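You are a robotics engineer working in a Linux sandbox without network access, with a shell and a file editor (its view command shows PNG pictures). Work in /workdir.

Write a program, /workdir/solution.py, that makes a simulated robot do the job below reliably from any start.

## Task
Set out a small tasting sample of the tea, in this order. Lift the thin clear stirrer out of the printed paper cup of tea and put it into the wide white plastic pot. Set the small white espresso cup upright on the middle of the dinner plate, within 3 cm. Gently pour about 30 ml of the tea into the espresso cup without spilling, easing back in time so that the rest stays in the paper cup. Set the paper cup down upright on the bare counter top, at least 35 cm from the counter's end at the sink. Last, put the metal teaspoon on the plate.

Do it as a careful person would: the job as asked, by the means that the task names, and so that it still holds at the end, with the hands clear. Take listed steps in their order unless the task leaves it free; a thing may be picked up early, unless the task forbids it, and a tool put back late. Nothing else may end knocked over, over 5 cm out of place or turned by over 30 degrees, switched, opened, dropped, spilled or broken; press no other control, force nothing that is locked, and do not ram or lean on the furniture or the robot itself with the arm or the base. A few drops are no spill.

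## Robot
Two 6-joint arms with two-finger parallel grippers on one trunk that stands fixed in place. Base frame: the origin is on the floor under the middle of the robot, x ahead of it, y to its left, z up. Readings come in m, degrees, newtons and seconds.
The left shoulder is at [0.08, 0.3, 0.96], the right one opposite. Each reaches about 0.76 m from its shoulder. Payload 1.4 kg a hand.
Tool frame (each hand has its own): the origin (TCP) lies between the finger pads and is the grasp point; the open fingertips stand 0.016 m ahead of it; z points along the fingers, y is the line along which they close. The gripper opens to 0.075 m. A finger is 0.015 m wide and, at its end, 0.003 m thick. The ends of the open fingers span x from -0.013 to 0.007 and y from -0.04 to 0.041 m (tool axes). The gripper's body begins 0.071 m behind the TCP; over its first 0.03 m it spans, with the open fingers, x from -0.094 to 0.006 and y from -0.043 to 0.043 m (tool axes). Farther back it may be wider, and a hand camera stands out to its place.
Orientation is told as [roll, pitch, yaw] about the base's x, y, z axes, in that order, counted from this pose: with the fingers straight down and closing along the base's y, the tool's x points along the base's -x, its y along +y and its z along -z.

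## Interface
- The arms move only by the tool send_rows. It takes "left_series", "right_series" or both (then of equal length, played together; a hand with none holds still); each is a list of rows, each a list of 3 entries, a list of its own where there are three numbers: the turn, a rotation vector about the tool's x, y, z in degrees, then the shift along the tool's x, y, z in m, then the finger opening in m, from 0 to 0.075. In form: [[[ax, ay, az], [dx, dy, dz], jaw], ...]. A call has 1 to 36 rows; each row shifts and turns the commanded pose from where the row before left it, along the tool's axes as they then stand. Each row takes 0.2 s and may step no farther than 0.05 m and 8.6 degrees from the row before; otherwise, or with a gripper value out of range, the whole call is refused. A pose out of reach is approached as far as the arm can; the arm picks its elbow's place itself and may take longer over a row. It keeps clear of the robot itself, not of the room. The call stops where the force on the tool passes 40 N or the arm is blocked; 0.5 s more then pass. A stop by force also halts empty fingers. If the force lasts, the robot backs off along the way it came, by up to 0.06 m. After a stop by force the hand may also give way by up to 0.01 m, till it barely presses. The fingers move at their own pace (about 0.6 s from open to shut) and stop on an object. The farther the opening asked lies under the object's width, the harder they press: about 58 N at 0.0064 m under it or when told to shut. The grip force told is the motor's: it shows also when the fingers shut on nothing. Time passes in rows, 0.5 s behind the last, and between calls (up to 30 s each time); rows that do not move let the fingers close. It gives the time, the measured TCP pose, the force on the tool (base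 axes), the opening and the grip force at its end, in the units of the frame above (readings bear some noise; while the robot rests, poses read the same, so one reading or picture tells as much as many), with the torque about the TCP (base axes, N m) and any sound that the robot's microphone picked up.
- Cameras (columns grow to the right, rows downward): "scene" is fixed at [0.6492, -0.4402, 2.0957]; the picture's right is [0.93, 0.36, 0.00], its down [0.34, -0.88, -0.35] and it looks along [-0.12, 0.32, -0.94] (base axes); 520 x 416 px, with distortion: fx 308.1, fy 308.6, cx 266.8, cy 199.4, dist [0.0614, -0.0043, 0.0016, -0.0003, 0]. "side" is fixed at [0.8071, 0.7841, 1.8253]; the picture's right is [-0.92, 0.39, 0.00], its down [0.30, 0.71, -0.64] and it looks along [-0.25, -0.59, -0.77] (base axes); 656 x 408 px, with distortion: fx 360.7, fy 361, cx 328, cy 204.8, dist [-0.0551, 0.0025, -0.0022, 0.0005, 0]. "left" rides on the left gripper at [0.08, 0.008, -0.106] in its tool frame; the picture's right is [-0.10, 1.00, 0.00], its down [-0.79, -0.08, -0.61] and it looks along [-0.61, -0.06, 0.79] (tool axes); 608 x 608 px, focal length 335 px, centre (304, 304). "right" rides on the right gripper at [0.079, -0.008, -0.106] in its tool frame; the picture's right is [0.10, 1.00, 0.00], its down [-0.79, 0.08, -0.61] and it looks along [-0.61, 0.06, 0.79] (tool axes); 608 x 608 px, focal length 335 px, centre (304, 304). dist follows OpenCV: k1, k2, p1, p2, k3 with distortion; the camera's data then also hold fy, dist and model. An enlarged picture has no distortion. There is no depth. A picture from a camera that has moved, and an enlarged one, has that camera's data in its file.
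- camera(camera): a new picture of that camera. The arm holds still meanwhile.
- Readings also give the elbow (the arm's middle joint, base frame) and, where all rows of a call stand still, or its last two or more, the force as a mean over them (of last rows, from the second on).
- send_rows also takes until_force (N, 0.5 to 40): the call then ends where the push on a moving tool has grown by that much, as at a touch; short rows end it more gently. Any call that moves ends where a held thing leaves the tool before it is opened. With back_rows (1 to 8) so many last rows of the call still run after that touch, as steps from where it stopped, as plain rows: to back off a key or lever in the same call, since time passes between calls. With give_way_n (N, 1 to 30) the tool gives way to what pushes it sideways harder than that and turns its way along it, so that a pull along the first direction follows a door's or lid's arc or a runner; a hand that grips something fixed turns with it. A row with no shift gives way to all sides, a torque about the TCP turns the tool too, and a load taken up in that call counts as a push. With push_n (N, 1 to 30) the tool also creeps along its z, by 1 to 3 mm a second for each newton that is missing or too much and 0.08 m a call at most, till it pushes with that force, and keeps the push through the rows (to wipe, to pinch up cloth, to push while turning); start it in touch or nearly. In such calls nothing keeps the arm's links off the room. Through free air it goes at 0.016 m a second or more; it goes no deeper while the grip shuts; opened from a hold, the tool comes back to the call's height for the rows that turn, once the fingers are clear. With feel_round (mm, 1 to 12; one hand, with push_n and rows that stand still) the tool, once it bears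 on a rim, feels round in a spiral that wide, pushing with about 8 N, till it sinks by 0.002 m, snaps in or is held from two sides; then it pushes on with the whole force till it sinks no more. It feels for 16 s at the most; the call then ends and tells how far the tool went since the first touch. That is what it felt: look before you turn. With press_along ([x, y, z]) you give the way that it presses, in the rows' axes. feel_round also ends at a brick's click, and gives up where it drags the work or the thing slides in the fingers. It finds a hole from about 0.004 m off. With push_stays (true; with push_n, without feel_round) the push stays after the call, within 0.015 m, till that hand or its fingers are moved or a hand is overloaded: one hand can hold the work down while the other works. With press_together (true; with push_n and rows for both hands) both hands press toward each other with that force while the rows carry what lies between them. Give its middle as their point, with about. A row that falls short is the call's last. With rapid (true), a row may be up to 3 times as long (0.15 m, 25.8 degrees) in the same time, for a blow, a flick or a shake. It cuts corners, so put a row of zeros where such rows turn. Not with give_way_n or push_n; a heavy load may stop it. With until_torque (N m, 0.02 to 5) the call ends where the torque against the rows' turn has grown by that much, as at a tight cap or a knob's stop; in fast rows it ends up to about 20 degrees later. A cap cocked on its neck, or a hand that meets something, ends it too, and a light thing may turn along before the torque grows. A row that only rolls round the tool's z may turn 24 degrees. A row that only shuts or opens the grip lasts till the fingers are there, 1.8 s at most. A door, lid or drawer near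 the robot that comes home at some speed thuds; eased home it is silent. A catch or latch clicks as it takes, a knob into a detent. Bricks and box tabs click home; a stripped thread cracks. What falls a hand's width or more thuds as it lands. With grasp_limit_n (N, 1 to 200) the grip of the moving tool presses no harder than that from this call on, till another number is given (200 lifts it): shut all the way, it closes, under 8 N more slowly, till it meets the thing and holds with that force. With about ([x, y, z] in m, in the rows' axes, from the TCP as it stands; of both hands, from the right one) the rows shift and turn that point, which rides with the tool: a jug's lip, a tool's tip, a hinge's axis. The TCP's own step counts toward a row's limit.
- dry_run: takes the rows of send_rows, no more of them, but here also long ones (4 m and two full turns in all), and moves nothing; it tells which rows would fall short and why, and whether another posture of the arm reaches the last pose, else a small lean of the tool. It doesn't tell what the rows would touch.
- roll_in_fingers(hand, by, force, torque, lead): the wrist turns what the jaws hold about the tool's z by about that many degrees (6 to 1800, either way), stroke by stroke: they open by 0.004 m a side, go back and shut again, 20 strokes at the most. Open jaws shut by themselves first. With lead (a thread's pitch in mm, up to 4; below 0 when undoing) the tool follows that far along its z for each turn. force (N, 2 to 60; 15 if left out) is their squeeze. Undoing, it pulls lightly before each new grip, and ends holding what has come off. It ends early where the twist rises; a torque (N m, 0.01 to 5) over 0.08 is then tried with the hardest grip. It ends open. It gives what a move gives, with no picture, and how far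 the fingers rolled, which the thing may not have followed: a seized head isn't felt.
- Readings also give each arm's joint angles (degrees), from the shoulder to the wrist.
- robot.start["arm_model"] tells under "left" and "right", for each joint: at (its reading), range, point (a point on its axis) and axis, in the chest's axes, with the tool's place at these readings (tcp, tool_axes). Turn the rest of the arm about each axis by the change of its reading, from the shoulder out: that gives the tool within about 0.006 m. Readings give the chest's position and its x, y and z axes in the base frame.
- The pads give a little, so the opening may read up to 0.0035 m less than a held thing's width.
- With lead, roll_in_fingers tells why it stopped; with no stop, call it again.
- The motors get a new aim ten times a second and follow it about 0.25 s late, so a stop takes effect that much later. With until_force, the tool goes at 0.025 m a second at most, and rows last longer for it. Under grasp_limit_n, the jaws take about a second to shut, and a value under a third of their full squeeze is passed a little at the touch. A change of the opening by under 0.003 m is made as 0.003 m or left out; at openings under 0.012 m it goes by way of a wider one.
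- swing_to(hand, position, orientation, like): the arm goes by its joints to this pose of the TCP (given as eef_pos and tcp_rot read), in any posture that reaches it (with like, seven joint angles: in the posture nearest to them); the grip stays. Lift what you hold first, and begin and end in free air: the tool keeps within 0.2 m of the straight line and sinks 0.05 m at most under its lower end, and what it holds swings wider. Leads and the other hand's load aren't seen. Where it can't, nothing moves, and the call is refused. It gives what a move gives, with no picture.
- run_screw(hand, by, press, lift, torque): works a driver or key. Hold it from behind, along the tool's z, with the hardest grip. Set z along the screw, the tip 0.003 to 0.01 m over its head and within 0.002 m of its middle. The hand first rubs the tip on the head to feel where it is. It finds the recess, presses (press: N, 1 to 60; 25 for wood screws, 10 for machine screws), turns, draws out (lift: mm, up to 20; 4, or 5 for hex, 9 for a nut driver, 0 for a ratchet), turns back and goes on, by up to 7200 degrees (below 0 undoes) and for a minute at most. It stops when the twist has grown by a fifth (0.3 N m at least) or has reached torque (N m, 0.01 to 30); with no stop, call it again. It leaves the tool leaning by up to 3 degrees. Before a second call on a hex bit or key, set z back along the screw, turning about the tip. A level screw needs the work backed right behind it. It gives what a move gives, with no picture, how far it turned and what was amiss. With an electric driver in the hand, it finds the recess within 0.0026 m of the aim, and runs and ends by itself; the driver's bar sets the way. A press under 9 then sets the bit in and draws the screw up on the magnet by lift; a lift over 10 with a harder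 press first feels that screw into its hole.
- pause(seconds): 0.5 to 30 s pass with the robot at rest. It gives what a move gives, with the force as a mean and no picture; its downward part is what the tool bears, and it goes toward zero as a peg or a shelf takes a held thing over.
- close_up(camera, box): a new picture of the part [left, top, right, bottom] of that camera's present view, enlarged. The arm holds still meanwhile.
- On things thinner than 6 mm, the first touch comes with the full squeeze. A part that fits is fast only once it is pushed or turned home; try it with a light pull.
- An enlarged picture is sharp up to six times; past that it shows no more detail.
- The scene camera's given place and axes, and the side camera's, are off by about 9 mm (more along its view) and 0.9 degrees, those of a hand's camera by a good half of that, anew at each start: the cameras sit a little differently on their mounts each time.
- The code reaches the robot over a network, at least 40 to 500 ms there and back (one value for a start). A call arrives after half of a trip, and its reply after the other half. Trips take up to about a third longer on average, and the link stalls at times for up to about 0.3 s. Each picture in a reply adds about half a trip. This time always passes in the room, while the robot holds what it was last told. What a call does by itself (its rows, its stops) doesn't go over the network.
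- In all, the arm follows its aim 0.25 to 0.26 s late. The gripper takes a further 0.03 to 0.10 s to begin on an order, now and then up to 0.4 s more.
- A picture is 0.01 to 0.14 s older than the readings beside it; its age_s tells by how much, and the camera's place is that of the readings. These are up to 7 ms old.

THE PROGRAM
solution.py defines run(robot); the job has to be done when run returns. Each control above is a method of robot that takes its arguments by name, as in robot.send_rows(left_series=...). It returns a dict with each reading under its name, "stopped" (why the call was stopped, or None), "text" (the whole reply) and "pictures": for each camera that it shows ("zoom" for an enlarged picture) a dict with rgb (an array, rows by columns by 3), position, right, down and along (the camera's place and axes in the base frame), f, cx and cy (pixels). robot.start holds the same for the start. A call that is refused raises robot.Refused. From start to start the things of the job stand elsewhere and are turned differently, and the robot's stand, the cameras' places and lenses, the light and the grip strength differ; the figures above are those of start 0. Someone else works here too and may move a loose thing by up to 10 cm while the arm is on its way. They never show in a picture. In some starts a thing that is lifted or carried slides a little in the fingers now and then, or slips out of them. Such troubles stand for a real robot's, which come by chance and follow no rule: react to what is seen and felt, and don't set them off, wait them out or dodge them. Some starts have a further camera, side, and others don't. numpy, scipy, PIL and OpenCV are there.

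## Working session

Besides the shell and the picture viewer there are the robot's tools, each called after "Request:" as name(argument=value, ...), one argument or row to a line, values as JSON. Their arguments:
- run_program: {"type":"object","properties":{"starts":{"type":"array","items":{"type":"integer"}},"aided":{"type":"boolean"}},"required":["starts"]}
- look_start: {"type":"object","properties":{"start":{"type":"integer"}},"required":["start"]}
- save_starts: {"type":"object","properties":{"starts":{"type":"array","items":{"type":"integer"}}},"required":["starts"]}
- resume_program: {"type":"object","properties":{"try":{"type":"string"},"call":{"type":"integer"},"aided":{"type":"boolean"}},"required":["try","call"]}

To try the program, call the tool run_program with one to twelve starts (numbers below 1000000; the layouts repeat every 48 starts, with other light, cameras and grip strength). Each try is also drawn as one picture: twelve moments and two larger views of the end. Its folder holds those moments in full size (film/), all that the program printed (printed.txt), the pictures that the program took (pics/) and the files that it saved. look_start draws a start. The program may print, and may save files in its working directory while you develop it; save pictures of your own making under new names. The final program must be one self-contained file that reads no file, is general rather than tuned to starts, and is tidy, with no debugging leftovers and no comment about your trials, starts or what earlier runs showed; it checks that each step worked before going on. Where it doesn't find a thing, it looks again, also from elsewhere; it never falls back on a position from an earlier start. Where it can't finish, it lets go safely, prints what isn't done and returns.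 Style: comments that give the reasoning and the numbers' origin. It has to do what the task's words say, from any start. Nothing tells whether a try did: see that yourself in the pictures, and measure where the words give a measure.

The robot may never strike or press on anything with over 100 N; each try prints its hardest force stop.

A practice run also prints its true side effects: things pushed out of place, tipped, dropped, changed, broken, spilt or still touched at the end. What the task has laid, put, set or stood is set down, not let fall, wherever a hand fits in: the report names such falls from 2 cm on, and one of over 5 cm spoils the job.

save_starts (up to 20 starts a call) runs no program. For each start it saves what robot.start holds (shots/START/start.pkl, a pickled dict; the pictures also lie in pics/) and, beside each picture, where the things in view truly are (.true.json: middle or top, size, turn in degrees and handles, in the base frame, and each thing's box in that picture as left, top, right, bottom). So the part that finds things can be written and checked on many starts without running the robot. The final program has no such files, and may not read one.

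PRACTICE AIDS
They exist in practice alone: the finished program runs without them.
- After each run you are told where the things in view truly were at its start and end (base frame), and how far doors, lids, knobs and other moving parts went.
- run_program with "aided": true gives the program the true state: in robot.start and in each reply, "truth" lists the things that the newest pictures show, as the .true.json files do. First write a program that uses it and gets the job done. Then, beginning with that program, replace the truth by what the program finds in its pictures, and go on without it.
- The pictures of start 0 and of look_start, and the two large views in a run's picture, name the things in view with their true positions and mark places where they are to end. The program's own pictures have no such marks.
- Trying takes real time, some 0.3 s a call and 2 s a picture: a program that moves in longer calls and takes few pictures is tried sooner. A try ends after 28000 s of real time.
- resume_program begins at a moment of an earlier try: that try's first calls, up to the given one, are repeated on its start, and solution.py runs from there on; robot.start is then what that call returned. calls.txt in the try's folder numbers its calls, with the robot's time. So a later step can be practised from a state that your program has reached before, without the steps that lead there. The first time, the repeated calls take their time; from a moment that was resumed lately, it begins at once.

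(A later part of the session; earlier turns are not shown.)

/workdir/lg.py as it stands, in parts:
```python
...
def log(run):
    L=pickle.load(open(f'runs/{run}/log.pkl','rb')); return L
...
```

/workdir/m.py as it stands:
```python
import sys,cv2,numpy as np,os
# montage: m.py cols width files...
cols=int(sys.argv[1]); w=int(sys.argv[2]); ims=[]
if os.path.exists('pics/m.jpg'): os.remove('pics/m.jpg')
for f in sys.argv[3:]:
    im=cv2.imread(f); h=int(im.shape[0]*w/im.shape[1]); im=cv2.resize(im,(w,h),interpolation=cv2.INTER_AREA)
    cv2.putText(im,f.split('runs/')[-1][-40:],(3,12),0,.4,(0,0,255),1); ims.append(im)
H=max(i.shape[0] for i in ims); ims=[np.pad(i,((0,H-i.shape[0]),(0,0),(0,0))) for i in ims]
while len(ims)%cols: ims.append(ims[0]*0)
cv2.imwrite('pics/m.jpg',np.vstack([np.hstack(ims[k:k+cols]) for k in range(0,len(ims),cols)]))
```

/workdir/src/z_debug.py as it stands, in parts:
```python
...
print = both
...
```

```bash
cd /workdir && cat src/e_plan.py
```

```text
# ---------------------------------------------------------------------------- the map and the planner

class Cell:
    """The robot, the map of the counter, and ways through it."""

    def __init__(self, robot):
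        self.robot, self.readings = robot, robot.start
        self.arms = [Arm(self, "right"), Arm(self, "left")]
        self.overhead = Overhead(self)
        self.plate, self.pot, self.cup, self.espresso = Plate(), Pot(), PaperCup(), EspressoCup()
        self.spoon, self.stirrer = Spoon(), Stirrer()
        self.front, self.end = 0.0, -9.0   # the counter's edges, once seen
        self.bare = None                   # rows of x, y and the radius of bare counter there

    def call(self, control, **arguments):
        reply = getattr(self.robot, control)(**arguments)
        if "left_eef_pos" in reply:
            self.readings = reply
        return reply

    def holder(self, thing):
        return next((arm for arm in self.arms if arm.load is thing), None)

    def standing(self):
        things = self.plate, self.pot, self.cup, self.espresso, self.spoon, self.stirrer
        return [t for t in things if t.pose is not None and not self.holder(t)]

    def landmarks(self):
        return [t for t in self.standing() if t.seen and t not in (self.spoon, self.stirrer)]

    # -- weighing poses

    def in_the_way(self, arm):
        """The other arm's balls, if it has a load; an empty one is parked."""
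        return [ball for other in self.arms if other is not arm and other.load is not None
                for ball in other.balls(other.pose, other.jaw, other.grip)]

    def gap(self, arm, balls, skip=None):
        """The least distance of each set of this arm's balls from the counter and what stands or is held over it."""
        x, y, z, r = np.moveaxis(balls, -1, 0)
        # Past the counter's end come the sink's rim, 5 cm higher, and farther on a pan 15 cm high.
        floor = COUNTER + np.interp(self.end - y, [0.02, 0.05, 0.13, 0.17], [0, 0.06, 0.06, 0.17]) * (x + r > self.front)
        if self.plate.pose is not None:
            floor = np.maximum(floor, self.plate.surface(balls[..., :3], 0.7 * r))
        gaps = z - r - floor + 0.012 * ((r > 0.0015) & (r < 0.005))   # the fingertips may touch down
        posts = [post for t in self.standing() if t is not skip for post in t.posts()]
        posts += [(*ball[:2], ball[3] + 0.03, ball[2] + ball[3] + 0.03) for ball in self.in_the_way(arm)]
        for px, py, radius, top in posts:
            beside = np.maximum(np.hypot(x - px, y - py) - radius, 0)
            gaps = np.minimum(gaps, np.hypot(beside, np.maximum(z - top, 0)) - r)
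        return gaps.min(-1)

    def strain(self, arm, tools, opening, skip=None, grips=None, load=None):
        """A cost for each row of tool poses (... x k x 4 x 4): infinite where one is out of reach or
        collides, about 1 where it only just works, near 0 with 25 mm or degrees to spare."""
        joints, slack = arm.solve(tools)
        cost, reached = np.full(slack.shape[:-1], np.inf), slack.min(-1) > 1
        if reached.any():
            grips = None if grips is None else np.broadcast_to(grips, tools.shape)[reached]
            gap = self.gap(arm, arm.balls(tools[reached], opening, grips, load), skip).min(-1)
            bent = ((joints[reached][..., 4:] - [90, 0]) / 140) ** 2   # a straight wrist errs least
            cost[reached] = (np.exp(-slack[reached].min(-1) / 12) + np.where(gap > 0, np.exp(-gap / 0.006), np.inf)
                             + bent.sum(-1).max(-1))
        return cost

    def access(self, arm, thing, tools, opening, rise):
        """The cost of coming and going at these grasps with open fingers, and of lifting from them."""
        back, up = thing.approach
        ways = [backed(tools, share * back, share * up) for share in (0, 0.5, 1)] + [backed(tools, 0, rise)]
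        return self.strain(arm, np.stack(ways, -3), opening, thing)

    def placing(self, thing, poses, costs, rise):
        """A function that weighs setting the thing down at each of the poses, for an arm and its grips."""
        def weigh(arm, grips):
            return costs[:, None] + self.access(arm, thing, poses[:, None] @ np.linalg.inv(grips), thing.parting, rise)

        return weigh

    def best_grasp(self, thing, weigh, rise):
        """The cost, arm, tool pose and grip that best suit both taking the thing and what `weigh` has to follow."""
        tools, grips, costs = thing.grasps()
        best = np.inf, None, None, None
        for arm in self.arms:
            cost = costs + self.access(arm, thing, tools, thing.opening, rise)
            able = np.isfinite(cost)
            if able.any():
                distinct, which = np.unique(grips[able].round(6), axis=0, return_inverse=True)
                cost[able] += weigh(arm, distinct).min(0)[which.ravel()]
                k = cost.argmin()
                best = min(best, (cost[k], arm, tools[k], grips[k]), key=lambda plan: plan[0])
        return best

    def bare_spots(self, room):
        """Places with this much bare counter around them that are clear of the things as they now stand."""
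        spots = self.bare[self.bare[:, 2] > room]
        for thing in self.standing():
            reach = 0.07 if thing is self.spoon else thing.radius
            spots = spots[np.linalg.norm(spots[:, :2] - thing.place[:2], axis=1) > reach + room]
        spots = spots[spots[:, 0] < self.plate.place[0]]   # farther back the tall clutter begins
        return np.c_[spots[:, :2], np.full(len(spots), COUNTER)], 0.5 * np.exp((room - spots[:, 2]) / 0.015)

    def stopovers(self, thing, weigh, rise):
        """Poses on the counter, each with the cost of taking the thing anew there and finishing."""
        spots, crowded = self.bare_spots(0.075 if thing is self.spoon else 0.055)
        near = np.argsort(np.linalg.norm(spots - (thing.place + self.plate.place) / 2, axis=1))[:150:3]
        k, angle = combinations(near, np.arange(0, 360, 15))
        poses, (_, grips, costs) = rigid(about(2, angle), spots[k.astype(int)]), thing.grasps()
        onward = np.full(len(poses), np.inf)
        for arm in self.arms:
            finish = costs + weigh(arm, grips).min(0)
            good = [g for g in np.argsort(finish)[:6] if np.isfinite(finish[g])]
            if good:
                taking = self.placing(thing, poses, crowded[k.astype(int)], rise)(arm, grips[good])
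                onward = np.minimum(onward, (taking + finish[good]).min(1))
        return poses[np.isfinite(onward)], onward[np.isfinite(onward)]

    # -- travelling

    def travel(self, arm, goal):
        """Takes the lowest way to the goal that keeps 25 mm from everything, as far as its ends allow."""
        start, ways = arm.pose, []
        for lift, pull in zip(*combinations([0, 0.025, 0.05, 0.09, 0.14, 0.2, 0.28], [0, 0.06, 0.12])):
            top = min(start[2, 3], goal[2, 3]) + lift
            a, b = (shifted(p, max(top - p[2, 3], 0) * UP - pull * (top > p[2, 3]) * heading(arm.azimuth_of(p[:3, 3])))
                    for p in (start, goal))
            for across in (arm.around, arm.by_joints):
                path = np.concatenate([straight(start, a, 5)[:-1], across(a, b, 24), straight(b, goal, 5)[1:]])
                joints, slack = arm.solve(path)
                if slack.min() < min(2, slack[0], slack[-1]) - 0.01 or np.abs(np.diff(joints, axis=0)).max() > 30:
                    continue
                if isinstance(arm.load, Vessel) and tilt_of(path @ arm.grip).max() > tilt_of(start @ arm.grip) + 12:
                    continue
                gap = self.gap(arm, arm.balls(path, arm.jaw, arm.grip))
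                allowed = [gap[k] + 0.25 * np.linalg.norm(path[:, :3, 3] - path[k, :3, 3], axis=1) for k in (0, -1)]
                ways.append(((gap - np.minimum(np.minimum(*allowed), 0.025)).min(), path))
            if ways and max(way[0] for way in ways) > -0.004:
                break
        spare, path = max(ways, key=lambda way: min(way[0], -0.004), default=(-1, None))
        if spare < -0.018:
            raise Trouble(f"no clear way for the {arm.side} arm")
        arm.go(path, *((0.12, 25) if isinstance(arm.load, Vessel) else (0.2, 38)))

    def vantage(self, arm, tool, back, up):
        """A pose with room around it, as nearly as can be this far back and up from the tool pose."""
        less, more = combinations([0, 0.02, 0.04, 0.07, 0.1], [-0.03, -0.015, 0, 0.02, 0.04, 0.07])
        poses = backed(tool, (back - less)[:, None], (up + more)[:, None])
        cost = self.strain(arm, poses[:, None], arm.jaw, grips=arm.grip) + 4 * np.hypot(less, more)
        return poses[cost.argmin()]

    def rest(self, arm):
        """Raises an empty hand over the things and swings it out to its side, off the counter."""
        parked = arm.facing(-70.0 * arm.sign, 0.33, COUNTER + 0.23, 65)
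        if np.linalg.norm(arm.pose[:3, 3] - parked[:3, 3]) > 0.05:
            if arm.pose[2, 3] < COUNTER + 0.13:
                arm.slide(self.vantage(arm, arm.pose, 0.01, COUNTER + 0.15 - arm.pose[2, 3]), 0.15)
            arm.jaw = OPEN
            self.travel(arm, parked)
        if arm.usual:
            arm.offset, arm.twist = arm.usual

    def step_aside(self, arm, thing, margin):
        """Takes a loaded hand, over the counter, out of the lines in which the scene camera and the other hand see the thing."""
        swing, inward = combinations(np.arange(-50, 51, 5.0), np.arange(-0.04, 0.33, 0.02))
        table = rigid(about(2, swing), arm.root) @ rigid(place=-arm.root)
        poses = table @ shifted(arm.pose, 0.01 * UP - inward[:, None] * heading(arm.azimuth_of(arm.pose[:3, 3])))
        other = next(other for other in self.arms if other is not arm)
        sights = [self.overhead.lens.eye - thing.place] + [other.root + UP - thing.place] * (arm.load is self.cup)
        balls = arm.balls(poses, arm.jaw, arm.grip)
        clear = np.min([np.linalg.norm(np.cross(balls[..., :3] - thing.place, unit(sight)), axis=-1) - balls[..., 3]
                        for sight in sights], axis=(0, 2))
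        cost = (self.strain(arm, poses[:, None], arm.jaw, grips=arm.grip) + (poses[:, 0, 3] < self.front + 0.05)
                + 60 * np.maximum(thing.radius + margin - clear, 0)
                + 2 * np.linalg.norm(poses[:, :3, 3] - arm.pose[:3, 3], axis=1))
        self.travel(arm, poses[cost.argmin()])

    # -- finding things

    def confirm(self, thing, guess, view=None):
        """Whether the thing stands about at the guess; if so, the map takes over all that is seen of it."""
        if thing is self.plate and self.overhead.correction is None:
            self.overhead.gauge(thing, guess)
        if thing is not self.plate and self.plate.seen:
            guess = rigid(guess[:3, :3], [*guess[:2, 3], self.plate.surface(guess[:3, 3])])
        view = view or self.overhead.close_up(guess[:3, 3] + 0.03 * UP, 2 * thing.radius + 0.06)
        pose, share = examine(view, thing, guess)
        self.note("examine", None, view, thing.edges(view.eye, pose), thing, share, pose)  # DEBUG
        if share < max(thing.sure, 0.48):
            return False
        thing.pose, thing.view = pose, view
        if thing is self.espresso:
            thing.pose = rigid(about(2, handle_bearing(view, thing)), thing.place)
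        return True

    def search(self, thing, thorough):
        """Looks for the thing all over the counter: in a plain picture, in enlargements, then through the hands."""
        def found_in(chart, view=None):
            others = [t for t in self.landmarks() if t not in (thing, self.plate)]
            for score, guess in peaks(chart, thing, 6):
                free = all(np.linalg.norm((guess[:3, 3] - t.place)[:2]) > t.radius for t in others)
                self.note("peak", None, chart, None, thing, score, guess)  # DEBUG
                if score > 0.25 and free and self.confirm(thing, guess, view):
                    return True
            return False

        if thing is not self.spoon and found_in(self.overhead.chart()):   # the spoon is too thin for that chart
            return True
        if thing is self.plate or not self.plate.seen:
            return found_in(self.overhead.fine_chart((0.25, -0.8), (0.95, 0.6), 0.002))
        low, high = (self.front - 0.03, self.end - 0.03), (self.plate.place[0] + 0.15, self.end + 0.55)
        farther = (low[0], high[1] - 0.15), (high[0], high[1] + 0.35)
        if any(found_in(self.overhead.fine_chart(*part)) for part in ((low, high), farther)):
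            return True
        for arm, side in [(arm, side) for arm in self.arms for side in (0.6, 0.15) if thorough]:
            self.calibrate(arm)
            self.travel(arm, arm.facing(arm.azimuth_of(np.array([0.55, -side * arm.sign, 0])), 0.33, COUNTER + 0.27, 62))
            view = arm.picture()
            any(arm.sight(view, landmark, self.landmarks(), 0.02) for landmark in self.landmarks())
            view = arm.past_fingers(view)
            self.rest(arm)
            if found_in(from_above([view], low, farther[1], 0.0011), view):
                return True
        return False

    def locate(self, things, thorough=True):
        """Brings the map up to date on these things: first where they were, and failing that anywhere."""
        for thing in things:
            thing.seen = thing.pose is not None and self.confirm(thing, thing.pose)
        for thing in things:
            thing.seen = thing.seen or self.search(thing, thorough)

    def lookout(self, arm, place):
        """The cost and tool pose from which the hand's camera best looks down on the place, at about 52 degrees.
        For a far place the hand has to roll, which brings the camera up from under it."""
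        aside, radius, height, pitch, roll = combinations(
            np.arange(-20, 21, 5), np.arange(0.3, 0.76, 0.04), np.arange(0.2, 0.5, 0.04), np.arange(0, 81, 10),
            [-100, -70, 0, 70, 100])
        tools = arm.facing(arm.azimuth_of(place) + aside, radius[:, None], COUNTER + height[:, None], pitch)
        tools = tools @ rigid(about(2, roll))
        back = unit(carry(tools, CAMERA[None])[:, 0] - place)
        right, down, along = CAMERA_AXES @ np.einsum("nji,nj->in", tools[:, :3, :3], -back)
        slope = np.degrees(np.arcsin(back[:, 2]))
        # The picture reaches to 0.9, and its lower half shows the fingers. Farther back the tall clutter begins.
        good = (np.abs(right) < 0.65 * along) & (np.abs(down + 0.35 * along) < 0.3 * along)
        good &= (np.abs(slope - 52) < 11) & (tools[:, 0, 3] < self.front + 0.3)
        for *middle, size in self.in_the_way(arm):
            good &= np.linalg.norm(np.cross(middle - place, back), axis=1) > size + 0.04
        cost = np.full(len(tools), np.inf)
        cost[good] = self.strain(arm, tools[good, None], OPEN) + ((slope[good] - 52) / 12) ** 2 + height[good]
        return cost.min(), arm, tools[cost.argmin()]

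    def look_into(self, vessel):
        """A close-up of the vessel from aslant, through an empty hand, and the vessel as it lies in it; or None."""
        mouth = vessel.place + (vessel.height - 0.02) * UP
        cost, arm, tool = min((self.lookout(arm, mouth) for arm in self.arms if arm.load is None), key=lambda t: t[0])
        if np.isinf(cost):
            return None
        self.note("lookout", arm, None, None, vessel, (cost, *tool[:3, 3], np.degrees(np.arcsin(unit(carry(tool, CAMERA[None])[0] - mouth)[2])), arm.solve(tool)[0][5]), None)  # DEBUG
        self.travel(arm, tool)
        view, seen, share = arm.picture(), copy.copy(vessel), 0
        if any(arm.sight(view, thing, self.landmarks(), 0.05, 3.0) for thing in self.landmarks()):
            view = arm.past_fingers(view)
            zoom = np.linalg.norm(mouth - view.eye) / view.focal[0] / 0.0004   # the shapes are true to 0.5 mm
            seen.view = arm.past_fingers(arm.picture(view.box(view.project(mouth), zoom)))
            seen.pose, share = examine(seen.view, vessel, vessel.pose)
            self.note("examine", None, seen.view, seen.edges(seen.view.eye), vessel, share, seen.pose)  # DEBUG
        self.rest(arm)
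        return seen if share > vessel.sure else None

    def calibrate(self, arm):
        """The arm's first look: from high up, at all the things. Its readings may be 6 degrees off, the map 3 cm."""
        if arm.usual:
            return
        middle = np.mean([t.place for t in self.landmarks()], axis=0)
        for aside, pitch in ((0, 48), (15, 40), (-15, 56)):
            arm.jaw = OPEN
            self.travel(arm, arm.facing(arm.azimuth_of(middle) + aside, 0.36, COUNTER + 0.25, pitch))
            try:
                view = arm.picture()
            except Trouble:
                continue
            if any(arm.sight(view, thing, self.landmarks(), 0.04, 3.0) for thing in self.landmarks()):
                arm.usual = arm.offset, arm.twist
                for other in self.arms:   # most of the offset is the map's, and so the same for both
                    other.offset = other.offset if other.usual else arm.offset
                return
        raise Trouble(f"the {arm.side} hand's camera does not find the things")
```

```bash
cd /workdir && cat runs/011_start4/trace.txt | cut -c1-240 | sed -n 150,300p; ls runs/011_start4; cat lg.py
```

```text
  132 examine dinner plate 0.99 [0.7763 0.1985 0.85  ] 0.0
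  133 examine plastic pot 0.91 [ 0.7875 -0.2115  0.85  ] 0.0
  134 examine paper cup 0.96 [0.6846 0.3778 0.85  ] 8.0
  135 examine espresso cup 0.82 [0.7817 0.2032 0.855 ] 174.0
  136 examine teaspoon 0.61 [ 0.445  -0.2289  0.85  ] 59.0
  137 stirrer in paper cup -1.24 lean -94.0 25.0
  137 stirrer in plastic pot 58.64 lean -99.0 53.0
  map tea 70.5 sample 0.0 handle 172.0 front/end 0.420 -0.290 real 1019
  137 lookout [  0.46   0.67   0.38   1.05  49.46 -63.35]
138 t=292.6 l 20 [0.6666 0.3795 1.0741] [62.4, -23.6, -73.9] F [-10.1, 0.4, -3.8] w 0.075 0.0 stops so far: 2, the hardest at 40 N 
  139 sight dinner plate 0.98 offset [ 15.5   7.3 -10.2] twist [2.4 1.  3.2]
  140 examine paper cup 0.38 [0.6844 0.377  0.85  ] 8.0
141 t=299.3 l 20 [0.1658 0.6081 1.0652] [-3.0, -27.5, 75.6] F [1.9, 1.9, 2.4] w 0.075 0.1 stops so far: 2, the hardest at 40 N 
  141 level [ 0.041  69.1796  1.    ]
  plan paper cup left 2.16 az 7.0 pitch 25.0
142 t=303.7 l 16 [0.5763 0.3649 0.9979] [-16.0, -72.2, 24.5] F [-3.9, -0.8, 0.2] w 0.075 0.2 stops so far: 2, the hardest at 40 N 
  143 sight paper cup 0.93 offset [ 16.8  10.8 -10.9] twist [-0.2  3.2  3.2]
144 t=307.3 l 8 [0.617  0.3662 0.9368] [-13.3, -71.6, 21.9] F [-4.9, -0.5, -1.6] w 0.075 0.0 stops so far: 2, the hardest at 40 N 
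  145 sight paper cup 0.85 offset [ 15.4   7.9 -12.1] twist [0.2 2.5 3.4]
146 t=310.0 l 4 [0.6173 0.3683 0.9196] [-8.3, -68.2, 16.6] F [-4.3, -1.5, 0.7] w 0.075 0.1 stops so far: 2, the hardest at 40 N 
147 t=312.6 l 8 [0.6837 0.3755 0.9348] [-11.9, -71.7, 20.5] F [-5.7, -1.1, 0.6] w 0.075 0.1 stops so far: 2, the hardest at 40 N 
  148 sight paper cup 0.94 offset [ 12.4   7.7 -11.9] twist [0.  2.5 3.2]
149 t=315.4 l 4 [0.6821 0.3775 0.9077] [-8.5, -67.5, 17.2] F [-5.6, -2.3, 0.1] w 0.075 0.2 stops so far: 2, the hardest at 40 N 
150 t=317.0 l 3 [0.6819 0.3775 0.9077] [-7.6, -67.5, 15.8] F [1.4, 0.0, -0.2] w 0.075 0.1 stops so far: 2, the hardest at 40 N 
151 t=319.0 l 1 [0.6819 0.3763 0.9074] [-7.6, -67.6, 15.6] F [5.5, 1.1, 0.9] w 0.0611 11.6 stops so far: 2, the hardest at 40 N 
152 t=321.2 l 6 [0.6812 0.3766 0.9497] [-8.9, -69.2, 17.3] F [-0.1, 0.1, -3.3] w 0.0582 13.3 stops so far: 2, the hardest at 40 N 
  153 grip paper cup 0.75 [ 0.3  0.1 -1.3] [ 0.1 -0.1 -0.4]
154 t=324.9 l 9 [0.697  0.5354 0.9665] [-11.2, -70.3, 32.6] F [-8.3, -4.9, -1.4] w 0.0582 12.8 stops so far: 2, the hardest at 40 N 
  155 grip paper cup 0.7 [-1.  -0.   0.5] [ 0.   0.1 -0.1]
156 t=327.5 l 4 [0.6989 0.5403 0.9477] [-7.9, -67.7, 29.1] F [-11.9, -6.3, -1.7] w 0.0582 13.7 stops so far: 2, the hardest at 40 N 
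157 t=330.1 l 8 [0.6992 0.5385 0.929 ] [-10.6, -70.1, 31.9] F [-0.9, 0.3, 0.9] w 0.0582 13.4 stops so far: 2, the hardest at 40 N 
158 t=331.7 l 3 [0.6995 0.5389 0.9277] [-10.7, -70.3, 32.0] F [-2.2, -1.4, 1.1] w 0.0582 14.4 stops so far: 2, the hardest at 40 N 
159 t=333.3 l 3 [0.7003 0.5397 0.9237] [-10.7, -70.2, 32.0] F [0.0, 0.1, 1.9] w 0.0582 13.4 stops so far: 2, the hardest at 40 N 
160 t=334.9 l 3 [0.7002 0.539  0.9206] [-10.8, -70.3, 32.0] F [4.3, 2.0, 1.3] w 0.0582 13.9 stops so far: 2, the hardest at 40 N 
161 t=336.5 l 3 [0.7011 0.5391 0.9173] [-10.8, -70.4, 32.1] F [-0.3, 1.6, 1.0] w 0.0582 14.2 stops so far: 2, the hardest at 40 N 
162 t=338.1 l 3 [0.7008 0.5386 0.9134] [-10.9, -70.4, 32.1] F [1.1, 1.4, 1.1] w 0.0582 13.3 stops so far: 2, the hardest at 40 N 
163 t=339.7 l 3 [0.701  0.5387 0.9098] [-10.9, -70.4, 32.1] F [-5.3, -0.8, 2.8] w 0.0582 13.7 stops so far: 2, the hardest at 40 N 
164 t=341.3 l 3 [0.7011 0.5385 0.9097] [-10.9, -70.4, 32.1] F [-5.5, -2.4, 2.4] w 0.0582 13.6 stops so far: 2, the hardest at 40 N 
165 t=342.9 l 3 [0.7015 0.5381 0.9096] [-11.0, -70.6, 32.1] F [-7.0, -2.4, 4.1] w 0.0582 13.6 stops so far: 2, the hardest at 40 N 
While trying to pour the sample: the left hand finds nothing under it.
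166 t=345.1 l 6 [0.7012 0.5387 0.9418] [-15.5, -71.6, 36.9] F [-0.3, 0.6, -2.5] w 0.0582 14.0 stops so far: 2, the hardest at 40 N 
167 t=346.8 l 3 [0.7013 0.5384 0.955 ] [-19.5, -72.4, 41.2] F [3.3, 0.4, -2.0] w 0.0582 13.4 stops so far: 2, the hardest at 40 N 
  168 examine dinner plate 0.99 [0.7763 0.1985 0.85  ] 0.0
  169 examine espresso cup 0.82 [0.7817 0.2032 0.855 ] 172.0
  map tea 69.2 sample 0.0 handle 172.0 front/end 0.420 -0.290 real 1193
  169 pour [69.18 57.84 65.98 75.   80.    1.97]
170 t=355.2 l 28 [0.7584 0.1173 0.9679] [-6.1, -70.4, 2.5] F [-15.7, 5.7, -2.9] w 0.0582 13.4 stops so far: 2, the hardest at 40 N 
  171 grip paper cup 0.72 [-0.2 -0.1  0.5] [ 0.2 -0.1 -0.4]
  171 sight dinner plate 0.73 offset [  4.6  12.7 -10.7] twist [-0.2  2.9  3.6]
172 t=360.3 l 21 [0.7628 0.1574 0.946 ] [-53.6, -44.7, 43.4] F [-13.2, 2.0, -5.5] w 0.0582 14.2 left hand out of reach, approached as far as the arm can: row 15 (row 15: the arm is stretched; short by 0.006 m and 3.0 degrees) stops so far: 
  173 grip paper cup 0.73 [ 1.2 -0.7  2.5] [0.  1.5 0.4]
  173 sight dinner plate 0.75 offset [ -2.1  14.  -16.8] twist [-0.4  3.1  3.5]
174 t=365.9 l 32 [0.7534 0.1595 0.9343] [-53.4, -42.5, 43.1] F [-10.0, 2.2, -2.0] w 0.0581 13.6 left hand out of reach, approached as far as the arm can: row 4 (row 4: the arm is stretched; short by 0.006 m and 1.0 degrees) stops so far: 3,
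175 t=367.3 l 5 [0.7508 0.1568 0.9158] [-51.6, -41.1, 41.4] F [11.4, -1.8, -1.3] w 0.0581 13.7 stops so far: 4, the hardest at 40 N stopped in row 2 (left hand): the force on the tool passed its limit at 40 N (the readings are from after th
While trying to pour the sample: the left arm was stopped: stopped in row 2 (left hand): the force on the tool passed its limit at 40 N (the readings are from after the stop); the commanded pose is now the measured one.
176 t=369.1 l 6 [0.7446 0.1578 0.9305] [-50.7, -40.6, 40.9] F [-9.7, 1.0, -2.0] w 0.0582 13.8 left hand out of reach, approached as far as the arm can: row 4 (row 4: the arm is stretched; short by 0.008 m and 0.0 degrees) stops so far: 4, t
177 t=373.7 l 17 [0.5847 0.2837 0.9519] [-53.2, -42.2, 52.3] F [-1.9, -0.3, 0.6] w 0.0582 14.2 stops so far: 4, the hardest at 40 N 
  178 examine dinner plate 0.99 [0.7763 0.1985 0.85  ] 0.0
  179 examine espresso cup 0.78 [0.7842 0.2042 0.855 ] 172.0
  179 lookout [ 1.22  0.67  0.05  1.13 46.46 98.72]
180 t=382.3 r 27 [0.6681 0.0446 1.1386] [73.0, 9.6, -62.8] F [-8.9, -4.3, -3.6] w 0.075 0.1 stops so far: 4, the hardest at 40 N 
  181 sight dinner plate 0.99 offset [9.2 6.5 1.7] twist [-0.1 -0.6 -0.8]
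  182 examine espresso cup 0.79 [0.7842 0.2048 0.855 ] 176.0
183 t=390.5 r 27 [ 0.1803 -0.6144  1.0735] [1.6, -24.5, -71.1] F [1.9, -3.1, 3.3] w 0.075 0.1 stops so far: 4, the hardest at 40 N 
  183 level [0 0 0]
  183 level [0 0 1]
  map tea 69.2 sample 0.0 handle 176.0 front/end 0.420 -0.290 real 1375
184 t=393.6 l 10 [0.5775 0.3957 0.9409] [-11.1, -68.9, 21.9] F [7.4, 0.3, -1.7] w 0.0582 13.7 stops so far: 4, the hardest at 40 N 
  185 grip paper cup 0.62 [-0.6  0.2 -0.2] [ 0.1 -0.6 -0.1]
186 t=399.4 l 3 [0.5752 0.4006 0.9477] [-7.4, -69.5, 18.9] F [2.4, 0.4, -2.9] w 0.0582 13.9 stops so far: 4, the hardest at 40 N 
187 t=401.8 l 7 [0.5785 0.3987 0.914 ] [-9.1, -70.0, 20.6] F [0.7, 1.7, 0.5] w 0.0582 13.3 stops so far: 4, the hardest at 40 N 
188 t=403.4 l 3 [0.5787 0.3984 0.9094] [-9.1, -70.0, 20.5] F [0.3, 0.8, 1.4] w 0.0582 13.8 stops so far: 4, the hardest at 40 N 
189 t=405.0 l 3 [0.5796 0.3986 0.9052] [-9.0, -69.9, 20.5] F [0.0, -0.8, 1.6] w 0.0582 13.4 stops so far: 4, the hardest at 40 N 
190 t=406.6 l 3 [0.5799 0.4    0.9028] [-9.3, -70.3, 20.8] F [-4.2, -1.0, 3.3] w 0.0582 13.6 stops so far: 4, the hardest at 40 N 
191 t=408.2 l 3 [0.5821 0.3998 0.9028] [-9.8, -71.1, 21.2] F [1.1, 0.4, 3.5] w 0.0582 13.3 stops so far: 4, the hardest at 40 N 
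192 t=409.6 l 1 [0.5828 0.3997 0.9036] [-10.0, -71.4, 21.4] F [-0.2, -0.3, 1.9] w 0.075 0.1 stops so far: 4, the hardest at 40 N 
193 t=412.2 l 8 [0.526  0.3873 0.9125] [-12.1, -72.6, 23.7] F [3.2, 0.8, -0.4] w 0.075 0.1 stops so far: 4, the hardest at 40 N 
While trying to pour the sample: the paper cup cannot be tilted as it is held.
194 t=414.2 l 5 [0.5188 0.385  0.9962] [-14.5, -73.7, 26.3] F [-3.1, -1.4, -4.0] w 0.075 0.0 stops so far: 4, the hardest at 40 N 
195 t=418.0 l 14 [0.1726 0.6082 1.0703] [-4.6, -28.4, 75.5] F [-0.8, -3.3, -4.1] w 0.075 0.0 stops so far: 4, the hardest at 40 N 
  196 examine dinner plate 0.99 [0.7763 0.1985 0.85  ] 0.0
  197 examine plastic pot 0.9 [ 0.7875 -0.2115  0.85  ] 0.0
  198 examine paper cup 0.9 [0.6058 0.3959 0.85  ] 11.0
  199 examine espresso cup 0.8 [0.7841 0.2043 0.855 ] 176.0
  200 examine teaspoon 0.62 [ 0.4457 -0.2279  0.85  ] 58.0
  201 stirrer in paper cup -1.07 lean -85.0 26.0
  201 stirrer in plastic pot 60.64 lean -99.0 53.0
  map tea 69.2 sample 0.0 handle 176.0 front/end 0.420 -0.290 real 1474
Giving up: five attempts to pour the sample have failed.
Not done: pour the sample.
Not done: put the teaspoon on the plate.
calls.txt
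chart_020.png
dbg_006_examine_dinner.jpg
dbg_008_examine_dinner.jpg
dbg_010_examine_plastic.jpg
dbg_012_examine_paper.jpg
dbg_014_examine_espresso.jpg
dbg_021_examine_teaspoon.jpg
dbg_022_stirrer_paper.jpg
dbg_022_stirrer_plastic.jpg
dbg_024_sight_dinner.jpg
dbg_026_sight_paper.jpg
dbg_028_sight_paper.jpg
dbg_031_sight_paper.jpg
dbg_036_sight_plastic.jpg
dbg_046_examine_dinner.jpg
dbg_047_examine_plastic.jpg
dbg_048_examine_paper.jpg
dbg_049_examine_espresso.jpg
dbg_050_examine_teaspoon.jpg
dbg_051_stirrer_paper.jpg
dbg_051_stirrer_plastic.jpg
dbg_057_sight_dinner.jpg
dbg_059_sight_espresso.jpg
dbg_061_sight_espresso.jpg
dbg_064_sight_espresso.jpg
dbg_068_grip_espresso.jpg
dbg_070_grip_espresso.jpg
dbg_070_sight_dinner.jpg
dbg_072_grip_espresso.jpg
dbg_072_sight_dinner.jpg
dbg_080_examine_dinner.jpg
dbg_081_examine_plastic.jpg
dbg_082_examine_paper.jpg
dbg_083_examine_espresso.jpg
dbg_084_examine_teaspoon.jpg
dbg_085_stirrer_paper.jpg
dbg_085_stirrer_plastic.jpg
dbg_087_sight_dinner.jpg
dbg_088_examine_paper.jpg
dbg_089_level_paper.jpg
dbg_091_sight_paper.jpg
dbg_093_sight_paper.jpg
dbg_096_sight_paper.jpg
dbg_100_grip_paper.jpg
dbg_102_grip_paper.jpg
dbg_102_sight_dinner.jpg
dbg_104_grip_paper.jpg
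dbg_104_sight_dinner.jpg
dbg_109_examine_dinner.jpg
dbg_110_examine_espresso.jpg
dbg_112_sight_dinner.jpg
dbg_113_examine_espresso.jpg
dbg_116_grip_paper.jpg
dbg_132_examine_dinner.jpg
dbg_133_examine_plastic.jpg
dbg_134_examine_paper.jpg
dbg_135_examine_espresso.jpg
dbg_136_examine_teaspoon.jpg
dbg_137_stirrer_paper.jpg
dbg_137_stirrer_plastic.jpg
dbg_139_sight_dinner.jpg
dbg_140_examine_paper.jpg
dbg_141_level_paper.jpg
dbg_143_sight_paper.jpg
dbg_145_sight_paper.jpg
dbg_148_sight_paper.jpg
dbg_153_grip_paper.jpg
dbg_155_grip_paper.jpg
dbg_168_examine_dinner.jpg
dbg_169_examine_espresso.jpg
dbg_171_grip_paper.jpg
dbg_171_sight_dinner.jpg
dbg_173_grip_paper.jpg
dbg_173_sight_dinner.jpg
dbg_178_examine_dinner.jpg
dbg_179_examine_espresso.jpg
dbg_181_sight_dinner.jpg
dbg_182_examine_espresso.jpg
dbg_185_grip_paper.jpg
dbg_196_examine_dinner.jpg
dbg_197_examine_plastic.jpg
dbg_198_examine_paper.jpg
dbg_199_examine_espresso.jpg
dbg_200_examine_teaspoon.jpg
dbg_201_stirrer_paper.jpg
dbg_201_stirrer_plastic.jpg
film
film.png
log.pkl
pics
printed.txt
solution.py
trace.txt
"""access to the logs of dev runs"""
import pickle, cv2, numpy as np, glob
def log(run):
    L=pickle.load(open(f'runs/{run}/log.pkl','rb')); return L
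def pic(L,n):
    p=dict(next(iter(L[n][2]['pictures'].values()))); p['rgb']=cv2.imdecode(p['rgb'],1); return p
```

```bash
cd /workdir && python m.py 2 1400 runs/011_start4/dbg_102_sight_dinner.jpg runs/011_start4/dbg_104_sight_dinner.jpg runs/011_start4/dbg_104_grip_paper.jpg runs/011_start4/dbg_173_sight_dinner.jpg && cat > t.py <<'E'
from lg import *
import numpy as np
np.set_printoptions(precision=4,suppress=True,linewidth=200)
L=log('011_start4')
for n in list(range(99,109))+list(range(170,177)):
    c,a,r=L[n]
    if 'left_eef_pos' in r: print(n,c,r['left_eef_pos'],r['left_tcp_rot'],r['left_joint angles'],r['left_contact_force'],r['left_ft_torque'], r['stopped'])
print(L[103][2]['text'])
print(L[105][2]['text'])
E
python t.py; cat runs/011_start4/calls.txt | sed -n 100,110p; ls runs/011_start4/film
```

```text
100 197.7 s send_rows
101 198.1 s camera
102 205.4 s send_rows
103 205.9 s camera
104 214.6 s send_rows
105 215.1 s camera
106 220.4 s send_rows
107 222.4 s send_rows
108 224.4 s send_rows
109 227.9 s send_rows
110 228.4 s close_up
00_0s.png
01_14s.png
02_25s.png
03_49s.png
04_79s.png
05_103s.png
06_142s.png
07_176s.png
08_220s.png
09_286s.png
10_360s.png
11_423s.pngTraceback (most recent call last):
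  File "/workdir/t.py", line 6, in <module>
    c,a,r=L[n]
    ^^^^^
ValueError: too many values to unpack (expected 3)
```

View /workdir/pics/m.jpg

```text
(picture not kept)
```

```bash
cd /workdir && cat > t.py <<'E'
from lg import *
import numpy as np
np.set_printoptions(precision=4,suppress=True,linewidth=200)
L=log('011_start4')
for n in list(range(99,109))+list(range(170,177)):
    c,a,r=L[n][:3]
    if 'left_eef_pos' in r and c!='camera': print(n,c,r['left_eef_pos'],r['left_tcp_rot'],r['left_joint angles'],r['left_contact_force'],r['left_ft_torque'], r['stopped'])
print(L[105][2]['text'][:600])
E
python t.py; cat src/z_debug.py; cat src/b_things.py
```

```text
time_s: 220.4
left_eef_pos: [0.7473, 0.1534, 0.9455]
left_tcp_rot: [-57.7, -25.6, 49.5]
left_contact_force: [10.7, -0.7, 0.5]
left_ft_torque: [0.09, 0.15, 0.06]
left_gripper_width: 0.058
left_gripper_force: 14.2
left_joint angles: [5.4, 71.9, 0.0, 22.7, 25.7, 72.7, 50.6]
left_elbow: [0.33, 0.275, 1.0421]
right_eef_pos: [0.1732, -0.6218, 1.0763]
right_tcp_rot: [1.2, -22.7, -70.1]
right_contact_force: [0.2, 1.1, -0.9]
right_ft_torque: [0.0, -0.04, 0.02]
right_gripper_width: 0.075
right_gripper_force: 0.0
right_joint angles: [-71.3, 7.6, 0.0, 74.5, 75.3, 88.3, -1.1]
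right_elbow: [0.0781, -0.3518,


import pickle, time, traceback
np.set_printoptions(suppress=True, linewidth=200)
_call = Cell.call
LOG = []
T0 = time.time()
def call(s, name, **kw):
    r = _call(s, name, **kw)
    tag = getattr(s, 'stage', 'start')
    LOG.append((name, {k: v for k, v in kw.items() if 'series' not in k}, {k: v for k, v in r.items() if k != 'text'} if name != 'send_rows' else {'text': r['text']}, {k: v for k, v in s.readings.items() if k not in ('pictures', 'text')}, tag))
    if name == 'send_rows':
        h = 'right' if 'right_series' in kw else 'left'; a = s.arms[h == 'left']
        out('%d t=%.1f' % (len(LOG) - 1, r['time_s']), h[0], len(kw[h + '_series']), a.pose[:3, 3].round(4), r[h + '_tcp_rot'], 'F', r[h + '_contact_force'], 'w', r[h + '_gripper_width'], r[h + '_gripper_force'],
            *[l for l in r['text'].split('\n') if l and not l.startswith(('left_', 'right_', 'chest', 'time')) and 'joints allow' not in l], r['stopped'] or '')
    return r
LINES = []
def out(*a): LINES.append(' '.join(map(str, a)))
def both(*a): out(*a); _print(*a)
_print = print
print = both
def note(s, kind, arm, view, outline, thing, share, T):
    n = len(LOG) - 1
    if view is not None and outline is not None:
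        im = view.rgb[:, :, ::-1].astype(np.uint8).copy(); im[view.clear < .5] //= 2
        for u in view.project(outline[0]): cv2.circle(im, (int(u[0] * 16), int(u[1] * 16)), 12, (0, 255, 0), -1, cv2.LINE_AA, 4)
        cv2.imwrite('dbg_%03d_%s_%s.jpg' % (n, kind, thing.name.split()[0]), im)
    if kind == 'sight':
        r = arm.reading(); out('  %d sight' % n, thing.name, round(share, 2), 'offset', ((T[:3, 3] - r[:3, 3]) * 1000).round(1), 'twist', np.degrees(rotvec_of(r[:3, :3].T @ T[:3, :3])).round(1))
    elif kind == 'grip': out('  %d grip' % n, thing.name, round(share, 2), (T[:3, 3] * 1000).round(1), np.degrees(rotvec_of(T[:3, :3])).round(1))
    elif kind in ('examine', 'peak'):
        out('  %d' % n, kind, thing.name, round(float(share), 2), T[:3, 3].round(4), bearing(T[:3, 0]).round())
        if kind == 'peak' and thing.name == 'teaspoon': cv2.imwrite('chart_%03d.png' % n, view.rgb[:, :, ::-1].astype(np.uint8))
    elif kind == 'stirrer': out('  %d stirrer in' % n, thing.name, round(float(share), 2), 'lean', bearing(T[:3, 2]).round(), tilt_of(T).round())
    elif kind == 'plan':
        if T is not None: out('  plan', thing.name, arm.side, round(share, 2), 'az', bearing(T[:3, 2]).round(), 'pitch', (tilt_of(T) - 90).round())
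    elif kind == 'map': dump(s, 'state_%03d.pkl' % len(LOG)); out('  map tea', s.tea and round(s.tea, 1), 'sample', round(s.sample, 1), 'handle', s.espresso.pose is not None and bearing(s.espresso.pose[:3, 0]).round(), 'front/end %.3f %.3f' % (s.front, s.end), 'real %.0f' % (time.time() - T0))
    else: out('  %d ' % n + kind, np.round(share, 4 if kind == 'level' else 2))
def dump(s, name):
    keep = s.robot, s.steps, s.readings
    s.robot = s.steps = None; s.readings = {k: v for k, v in s.readings.items() if k != 'pictures'}
    labs = [(t.view, t.view.lab, t.view.clear) for t in (s.plate, s.pot, s.cup, s.espresso, s.spoon) if t.view is not None]
    for v, _, c in labs: v.lab, v.clear = None, np.packbits(c > .5, axis=1)
    pickle.dump(s, open(name, 'wb')); s.robot, s.steps, s.readings = keep
    for v, l, c in labs: v.lab, v.clear = l, c
class Unp(pickle.Unpickler):
    def find_class(s, m, n): return globals()[n] if n in globals() and not m.startswith(('numpy', 'builtins', 'collections')) else super().find_class(m, n)
def restore(robot, name):
    import types
    old = Unp(open(name, 'rb')).load(); old.robot = robot
    for v in {id(t.view): t.view for t in (old.plate, old.pot, old.cup, old.espresso, old.spoon) if t.view is not None}.values():
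        v.clear = np.unpackbits(v.clear, axis=1)[:, :v.rgb.shape[1]].astype(np.float32)
        v.lab = cv2.GaussianBlur(cv2.cvtColor(v.rgb.astype(np.float32) / 255, cv2.COLOR_RGB2Lab), (0, 0), 0.8)
    d = dict(old.__dict__); init = Cell.__init__; Cell.__init__ = lambda *a: None
    Job.__init__(old, robot); Cell.__init__ = init; d.pop('steps'); old.__dict__.update(d)
    return old
Cell.call, Cell.note = call, note
_run = run
def run(robot):
    try: _run(robot)
    except Exception: both(traceback.format_exc())
    finally:
        open('trace.txt', 'w').write('\n'.join(LINES) + '\n')
        for e in LOG:
            for p in e[2].get('pictures', {}).values(): p['rgb'] = cv2.imencode('.png', p['rgb'])[1]
        pickle.dump(LOG, open('log.pkl', 'wb'))


# ---------------------------------------------------------------------------- the things
# Shapes were measured in enlarged pictures and agree with the things' overall sizes to 1 mm.
# A thing's own frame has its origin under its middle, z up; `pose` is where it is believed to be.

FINGERTIP = np.array([0.007, 0.0, 0.016])   # the corner that is lowest when the fingers slant down


class Thing:
    name, pose = "", None
    radius = 0.0      # of the circle that it fills on the counter
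    turns = (0.0,)    # the turns about z that a search has to try
    hull = None       # points whose convex hull encloses it
    seen = False      # whether the last look found it,
    view = None       # and in which close-up
    sure = 0.55       # the share of its edges that has to show; look-alikes reach 0.35

    opening, parting = 0.075, 0.075   # between the fingers on the way in, and on the way out
    shut, squeeze = 0.0, 20           # the opening asked and the newtons allowed in the grip
    widths = (-1, 1)                  # what such a grip can read
    approach = (0.0, 0.0)             # how far back and up from the grasp the last straight move begins

    @property
    def place(self):
        return self.pose[:3, 3]

    def outline(self, eye):
        """Its edges in its own frame, as seen from `eye` in that frame."""
        raise NotImplementedError

    def edges(self, eye, pose=None):
        """Its edges in the room, as seen from `eye`."""
        pose = self.pose if pose is None else pose
        return placed(self.outline(pose[:3, :3].T @ (eye - pose[:3, 3])), pose)

    def sign(self):
        """Outlines that show from every side and all have to be there, for searching the counter."""
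        return [self.outline(UP)]

    def grasps(self):
        """Tool poses that can take it, its pose in the tool's frame after each, and a cost for each."""
        raise NotImplementedError

    def posts(self):
        """Upright cylinders (x, y, radius, top) that enclose it where it stands."""
        return [(x, y, 0.006, z) for x, y, z in carry(self.pose, self.hull)]


class Vessel(Thing):
    """A round vessel; `profile` lists (outer radius, height) from its foot to its rim."""
    profile = None
    wall = 0.0        # the rim's thickness
    inset = 0.0       # how far within the profile its hollow lies,
    floor = 0.003     # and how high that begins
    give = 0.0        # the share by which each newton of grip narrows it

    def __init__(self):
        self.radius, self.height = self.profile[-1]
        self.hull = np.vstack([circle(self.inside(z) + self.inset, z, 16)[0] for z in np.linspace(0, self.height, 9)])

    def inside(self, height):
        return np.interp(height, self.profile[:, 1], self.profile[:, 0]) - self.inset

    def holds(self, level, tilt=0.0):
        """Millilitres under a level surface that meets the wall's low side at this height."""
        z, step = np.linspace(self.floor, level, 400, retstep=True)
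        r = self.inside(z)
        # Each slice is wet beyond a chord, whose distance from the axis shrinks toward the floor.
        chord = np.clip((self.inside(level) - (level - z) / np.tan(np.radians(tilt) + 1e-9)) / r, -1, 1)
        return 1e6 * step * (r * r * (np.arccos(chord) - chord * np.sqrt(1 - chord ** 2))).sum()

    def tilt_that_leaves(self, millilitres):
        tilts = np.arange(85.0, 0, -1)
        return np.interp(millilitres, [self.holds(self.height, t) for t in tilts], tilts)

    def outline(self, eye):
        steps = np.diff(self.profile, axis=0)
        normals = np.vstack([[0, -1], unit(np.c_[steps[:, 1], -steps[:, 0]]), [0, 1]])
        parts = []
        for k, (r, z) in enumerate(self.profile):
            points, along = circle(r, z, int(r / 0.0005))   # a point every 3 mm
            out = np.cross(along, UP)
            below, above = (((n[0] * out + n[1] * UP) * (eye - points)).sum(1) > 0 for n in normals[k:k + 2])
            if k == len(steps):
                # On the near side the rim shows against the inside, so its inner edge is the clear one.
                points = points - self.wall * out * (below & above)[:, None]
                shows = below | above
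            else:
                shows = below != above
                parts += self.flanks(eye, k, normals[k + 1])
            parts.append((points[shows], along[shows]))
        return join(parts)

    def flanks(self, eye, k, normal):
        """The two lines along which the view grazes the wall between rings k and k + 1."""
        (r0, z0), (r1, z1) = self.profile[k:k + 2]
        cos = (normal[0] * r0 - normal[1] * (eye[2] - z0)) / (normal[0] * np.hypot(*eye[:2]) + 1e-9)
        if abs(cos) >= 1:
            return []
        lines = [np.array([r0 * out + z0 * UP, r1 * out + z1 * UP])
                 for out in heading(bearing(eye) + np.array([1, -1]) * np.degrees(np.arccos(cos)))]
        return [polyline(ends, [int(np.linalg.norm(np.cross(ends[1] - ends[0], unit(eye))) / 0.003) + 1])
                for ends in lines]

    def sign(self):
        return [circle(self.radius, self.height, 72)]

    def shows(self, points, eye):
        """Which points in or over it an eye above sees clear of the rim."""
        over_rim = points[..., 2] - self.place[2] - self.height
        at_rim = points - (eye - points) * (over_rim / (eye - points)[..., 2])[..., None]
        out = np.linalg.norm((at_rim - self.place)[..., :2], axis=-1) - self.radius
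        return (out < -self.wall - 0.0015) | ((out > 0.0015) & (over_rim > 0))

    def posts(self):
        return [(*self.place[:2], self.radius, self.place[2] + self.height)]


class Pot(Vessel):
    name, profile, wall, inset = "plastic pot", np.array([(0.036, 0), (0.0452, 0.0615)]), 0.0025, 0.0025


class PaperCup(Vessel):
    name, profile, wall, inset = "paper cup", np.array([(0.0234, 0), (0.0348, 0.0884)]), 0.0008, 0.0022
    give = 0.0097
    # It is 64.5 mm wide at the pads and yields 1.6 N a millimetre, so 56 mm asks for about 11 N.
    shut, widths, approach = 0.056, (0.05, 0.068), (0.065, 0.01)

    def grasps(self):
        """From the side, with the fingers flat enough to leave the front of the rim free to pour.
        The flatter grasp is higher up, for the camera under the hand. Its x then points ahead."""
        azimuth, pitch = combinations(np.arange(0, 360, 7.5), [25, 30])
        own = rigid(pointing(0.0, pitch), [-0.006, 0, 0] + np.interp(pitch, [25, 30], [0.057, 0.052])[:, None] * UP)
        return rigid(about(2, azimuth), self.place) @ own, np.linalg.inv(own), 0.3 * (pitch < 30)


class EspressoCup(Vessel):
    """Its handle, 7 mm thick, lies along its own x and reaches 51 mm from the axis."""
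    name, wall, inset = "espresso cup", 0.0034, 0.0039
    profile = np.array([(0.0176, 0), (0.0278, 0.0204), (0.0308, 0.0556)])
    handle = polyline(np.array([[0.033, 0, 0.0455], [0.042, 0, 0.0465], [0.0475, 0, 0.039],
                                [0.0455, 0, 0.027], [0.037, 0, 0.02]]), [6, 5, 4, 3])
    widths, approach = (0.052, 0.064), (0.045, 0.035)

    def grasps(self):
        """Round its body, with the handle between the fingers or well ahead of their tips."""
        azimuth, pitch = combinations(np.r_[-48:49:6, 156:205:6], [28, 32, 37, 43, 50])
        height = np.interp(pitch, [28, 37], [0.048, 0.04])
        own = rigid(pointing(azimuth, pitch), height[:, None] * UP - 0.004 * heading(azimuth))
        near_finger = np.where(azimuth < 90, azimuth / 48, (azimuth - 180) / 24)
        return self.pose @ own, np.linalg.inv(own), 0.3 * near_finger ** 4 + 0.1 * ((pitch - 38) / 10) ** 2

    def posts(self):
        return super().posts() + [(*(self.place + out * self.pose[:3, 0])[:2], 0.005, self.place[2] + 0.05)
                                  for out in (0.036, 0.046)]


class Plate(Thing):
    name, radius, height = "dinner plate", 0.12, 0.024
    floor = 0.005   # height of its flat middle
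    hull = circle(radius, 0.02, 24)[0]

    def outline(self, eye):
        """Its edge and both sides of the blue line."""
        return join([circle(0.1197, 0.0201, 120), circle(0.1113, 0.0195, 70), circle(0.1073, 0.0191, 70)])

    def surface(self, points, radius=0.0):
        """How high it stands within `radius` of these points: flat out to 72 mm, then a raised border."""
        out = np.linalg.norm((points - self.place)[..., :2], axis=-1)
        out = np.clip(self.radius, out - radius, out + radius)
        return COUNTER + np.interp(out, [0.072, 0.088, 0.12, 0.125], [self.floor, 0.017, 0.023, 0])

    def posts(self):
        return []


class Spoon(Thing):
    """140 mm long with its bowl toward its own x; the handle arches up to the neck."""
    name, radius, turns = "teaspoon", 0.02, np.arange(0, 360, 6.0)
    side = np.array([[-0.07, 0.002, 0.003], [-0.066, 0.0045, 0.003], [-0.045, 0.0045, 0.002],
                     [-0.02, 0.0037, 0.007], [0.0, 0.003, 0.011], [0.022, 0.0023, 0.013]])
    bowl = heading(np.arange(-160, 161, 20.0)) @ [[0.0225, 0, -0.002], [0, 0.0145, 0], [0, 0, 0]] + [0.0475, 0, 0.0095]
    hull = np.vstack([side, side * [1, -1, 1], bowl[::2], [[0.0475, 0, 0.0]]])
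    opening, parting, widths, approach = 0.034, 0.022, (0.001, 0.012), (0.01, 0.04)
    sure = 0.38       # it mirrors the counter, so stretches of its edge fade

    def sign(self):
        return [join([polyline(self.side * [1, y, 1], [1, 10, 12, 10, 10]) for y in (1, -1)]),
                polyline(self.bowl, [3] * 16)]

    def outline(self, eye):
        return join(self.sign())

    def grasps(self):
        """Near its balance, from either end, with the fingertips down on the counter. Fingers that
        come askew turn it into line as they shut, so its grip is the same as without."""
        end, along, askew, pitch = combinations([0, 180], [-0.004, -0.02], [-30, -15, 0, 15, 30], [40, 45, 52, 60, 70, 80])
        pinch, axes = along[:, None] * [1, 0, 0], pointing(end, pitch)
        own = rigid(axes, -axes @ FINGERTIP - 0.003 * heading(end))
        return (self.pose @ rigid(about(2, askew), pinch) @ own, np.linalg.inv(shifted(own, pinch)),
                0.1 * ((pitch - 60) / 20) ** 2 + 0.6 * (askew / 30) ** 2 + 0.3 * (along < -0.01))


class Stirrer(Thing):
    """A strip 115 x 6 x 2 mm. Its origin is its foot, its z runs along it, its y lies level."""
    name, length = "stirrer", 0.115
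    hull = np.linspace(0, length, 13)[:, None] * UP
    opening, parting, squeeze, approach = 0.07, 0.025, 15, (0.05, 0.03)
    vessel = None     # what it stands in

    def grasps(self):
        """By its top, over the cup's mouth, about the way that it leans. Fingers that come askew
        meet over its foot and sweep its top along the rim, so that the foot does not shove the cup."""
        askew, pitch = combinations(np.arange(-45, 46, 7.5), [20, 28, 35, 45])
        azimuth, slant = bearing(self.pose[:3, 2]) + askew, tilt_of(self.pose)
        sweep = self.length * np.sin(np.radians(slant)) * np.sin(np.radians(askew))
        excess = sweep - np.clip(sweep, -0.022, 0.022)   # the open fingers have to pass it with 13 mm to spare
        held = rigid(about(2, azimuth) @ about(1, slant), self.place - excess[:, None] * heading(azimuth + 90))
        pinch = held[:, :3, 3] + (self.length - 0.003) * held[:, :3, 2] - 0.004 * heading(azimuth)
        tools = rigid(pointing(azimuth, pitch), pinch)
        return tools, np.linalg.inv(tools) @ held, 0.8 * (askew / 45) ** 2 + 0.2 * ((pitch - 35) / 15) ** 2
```

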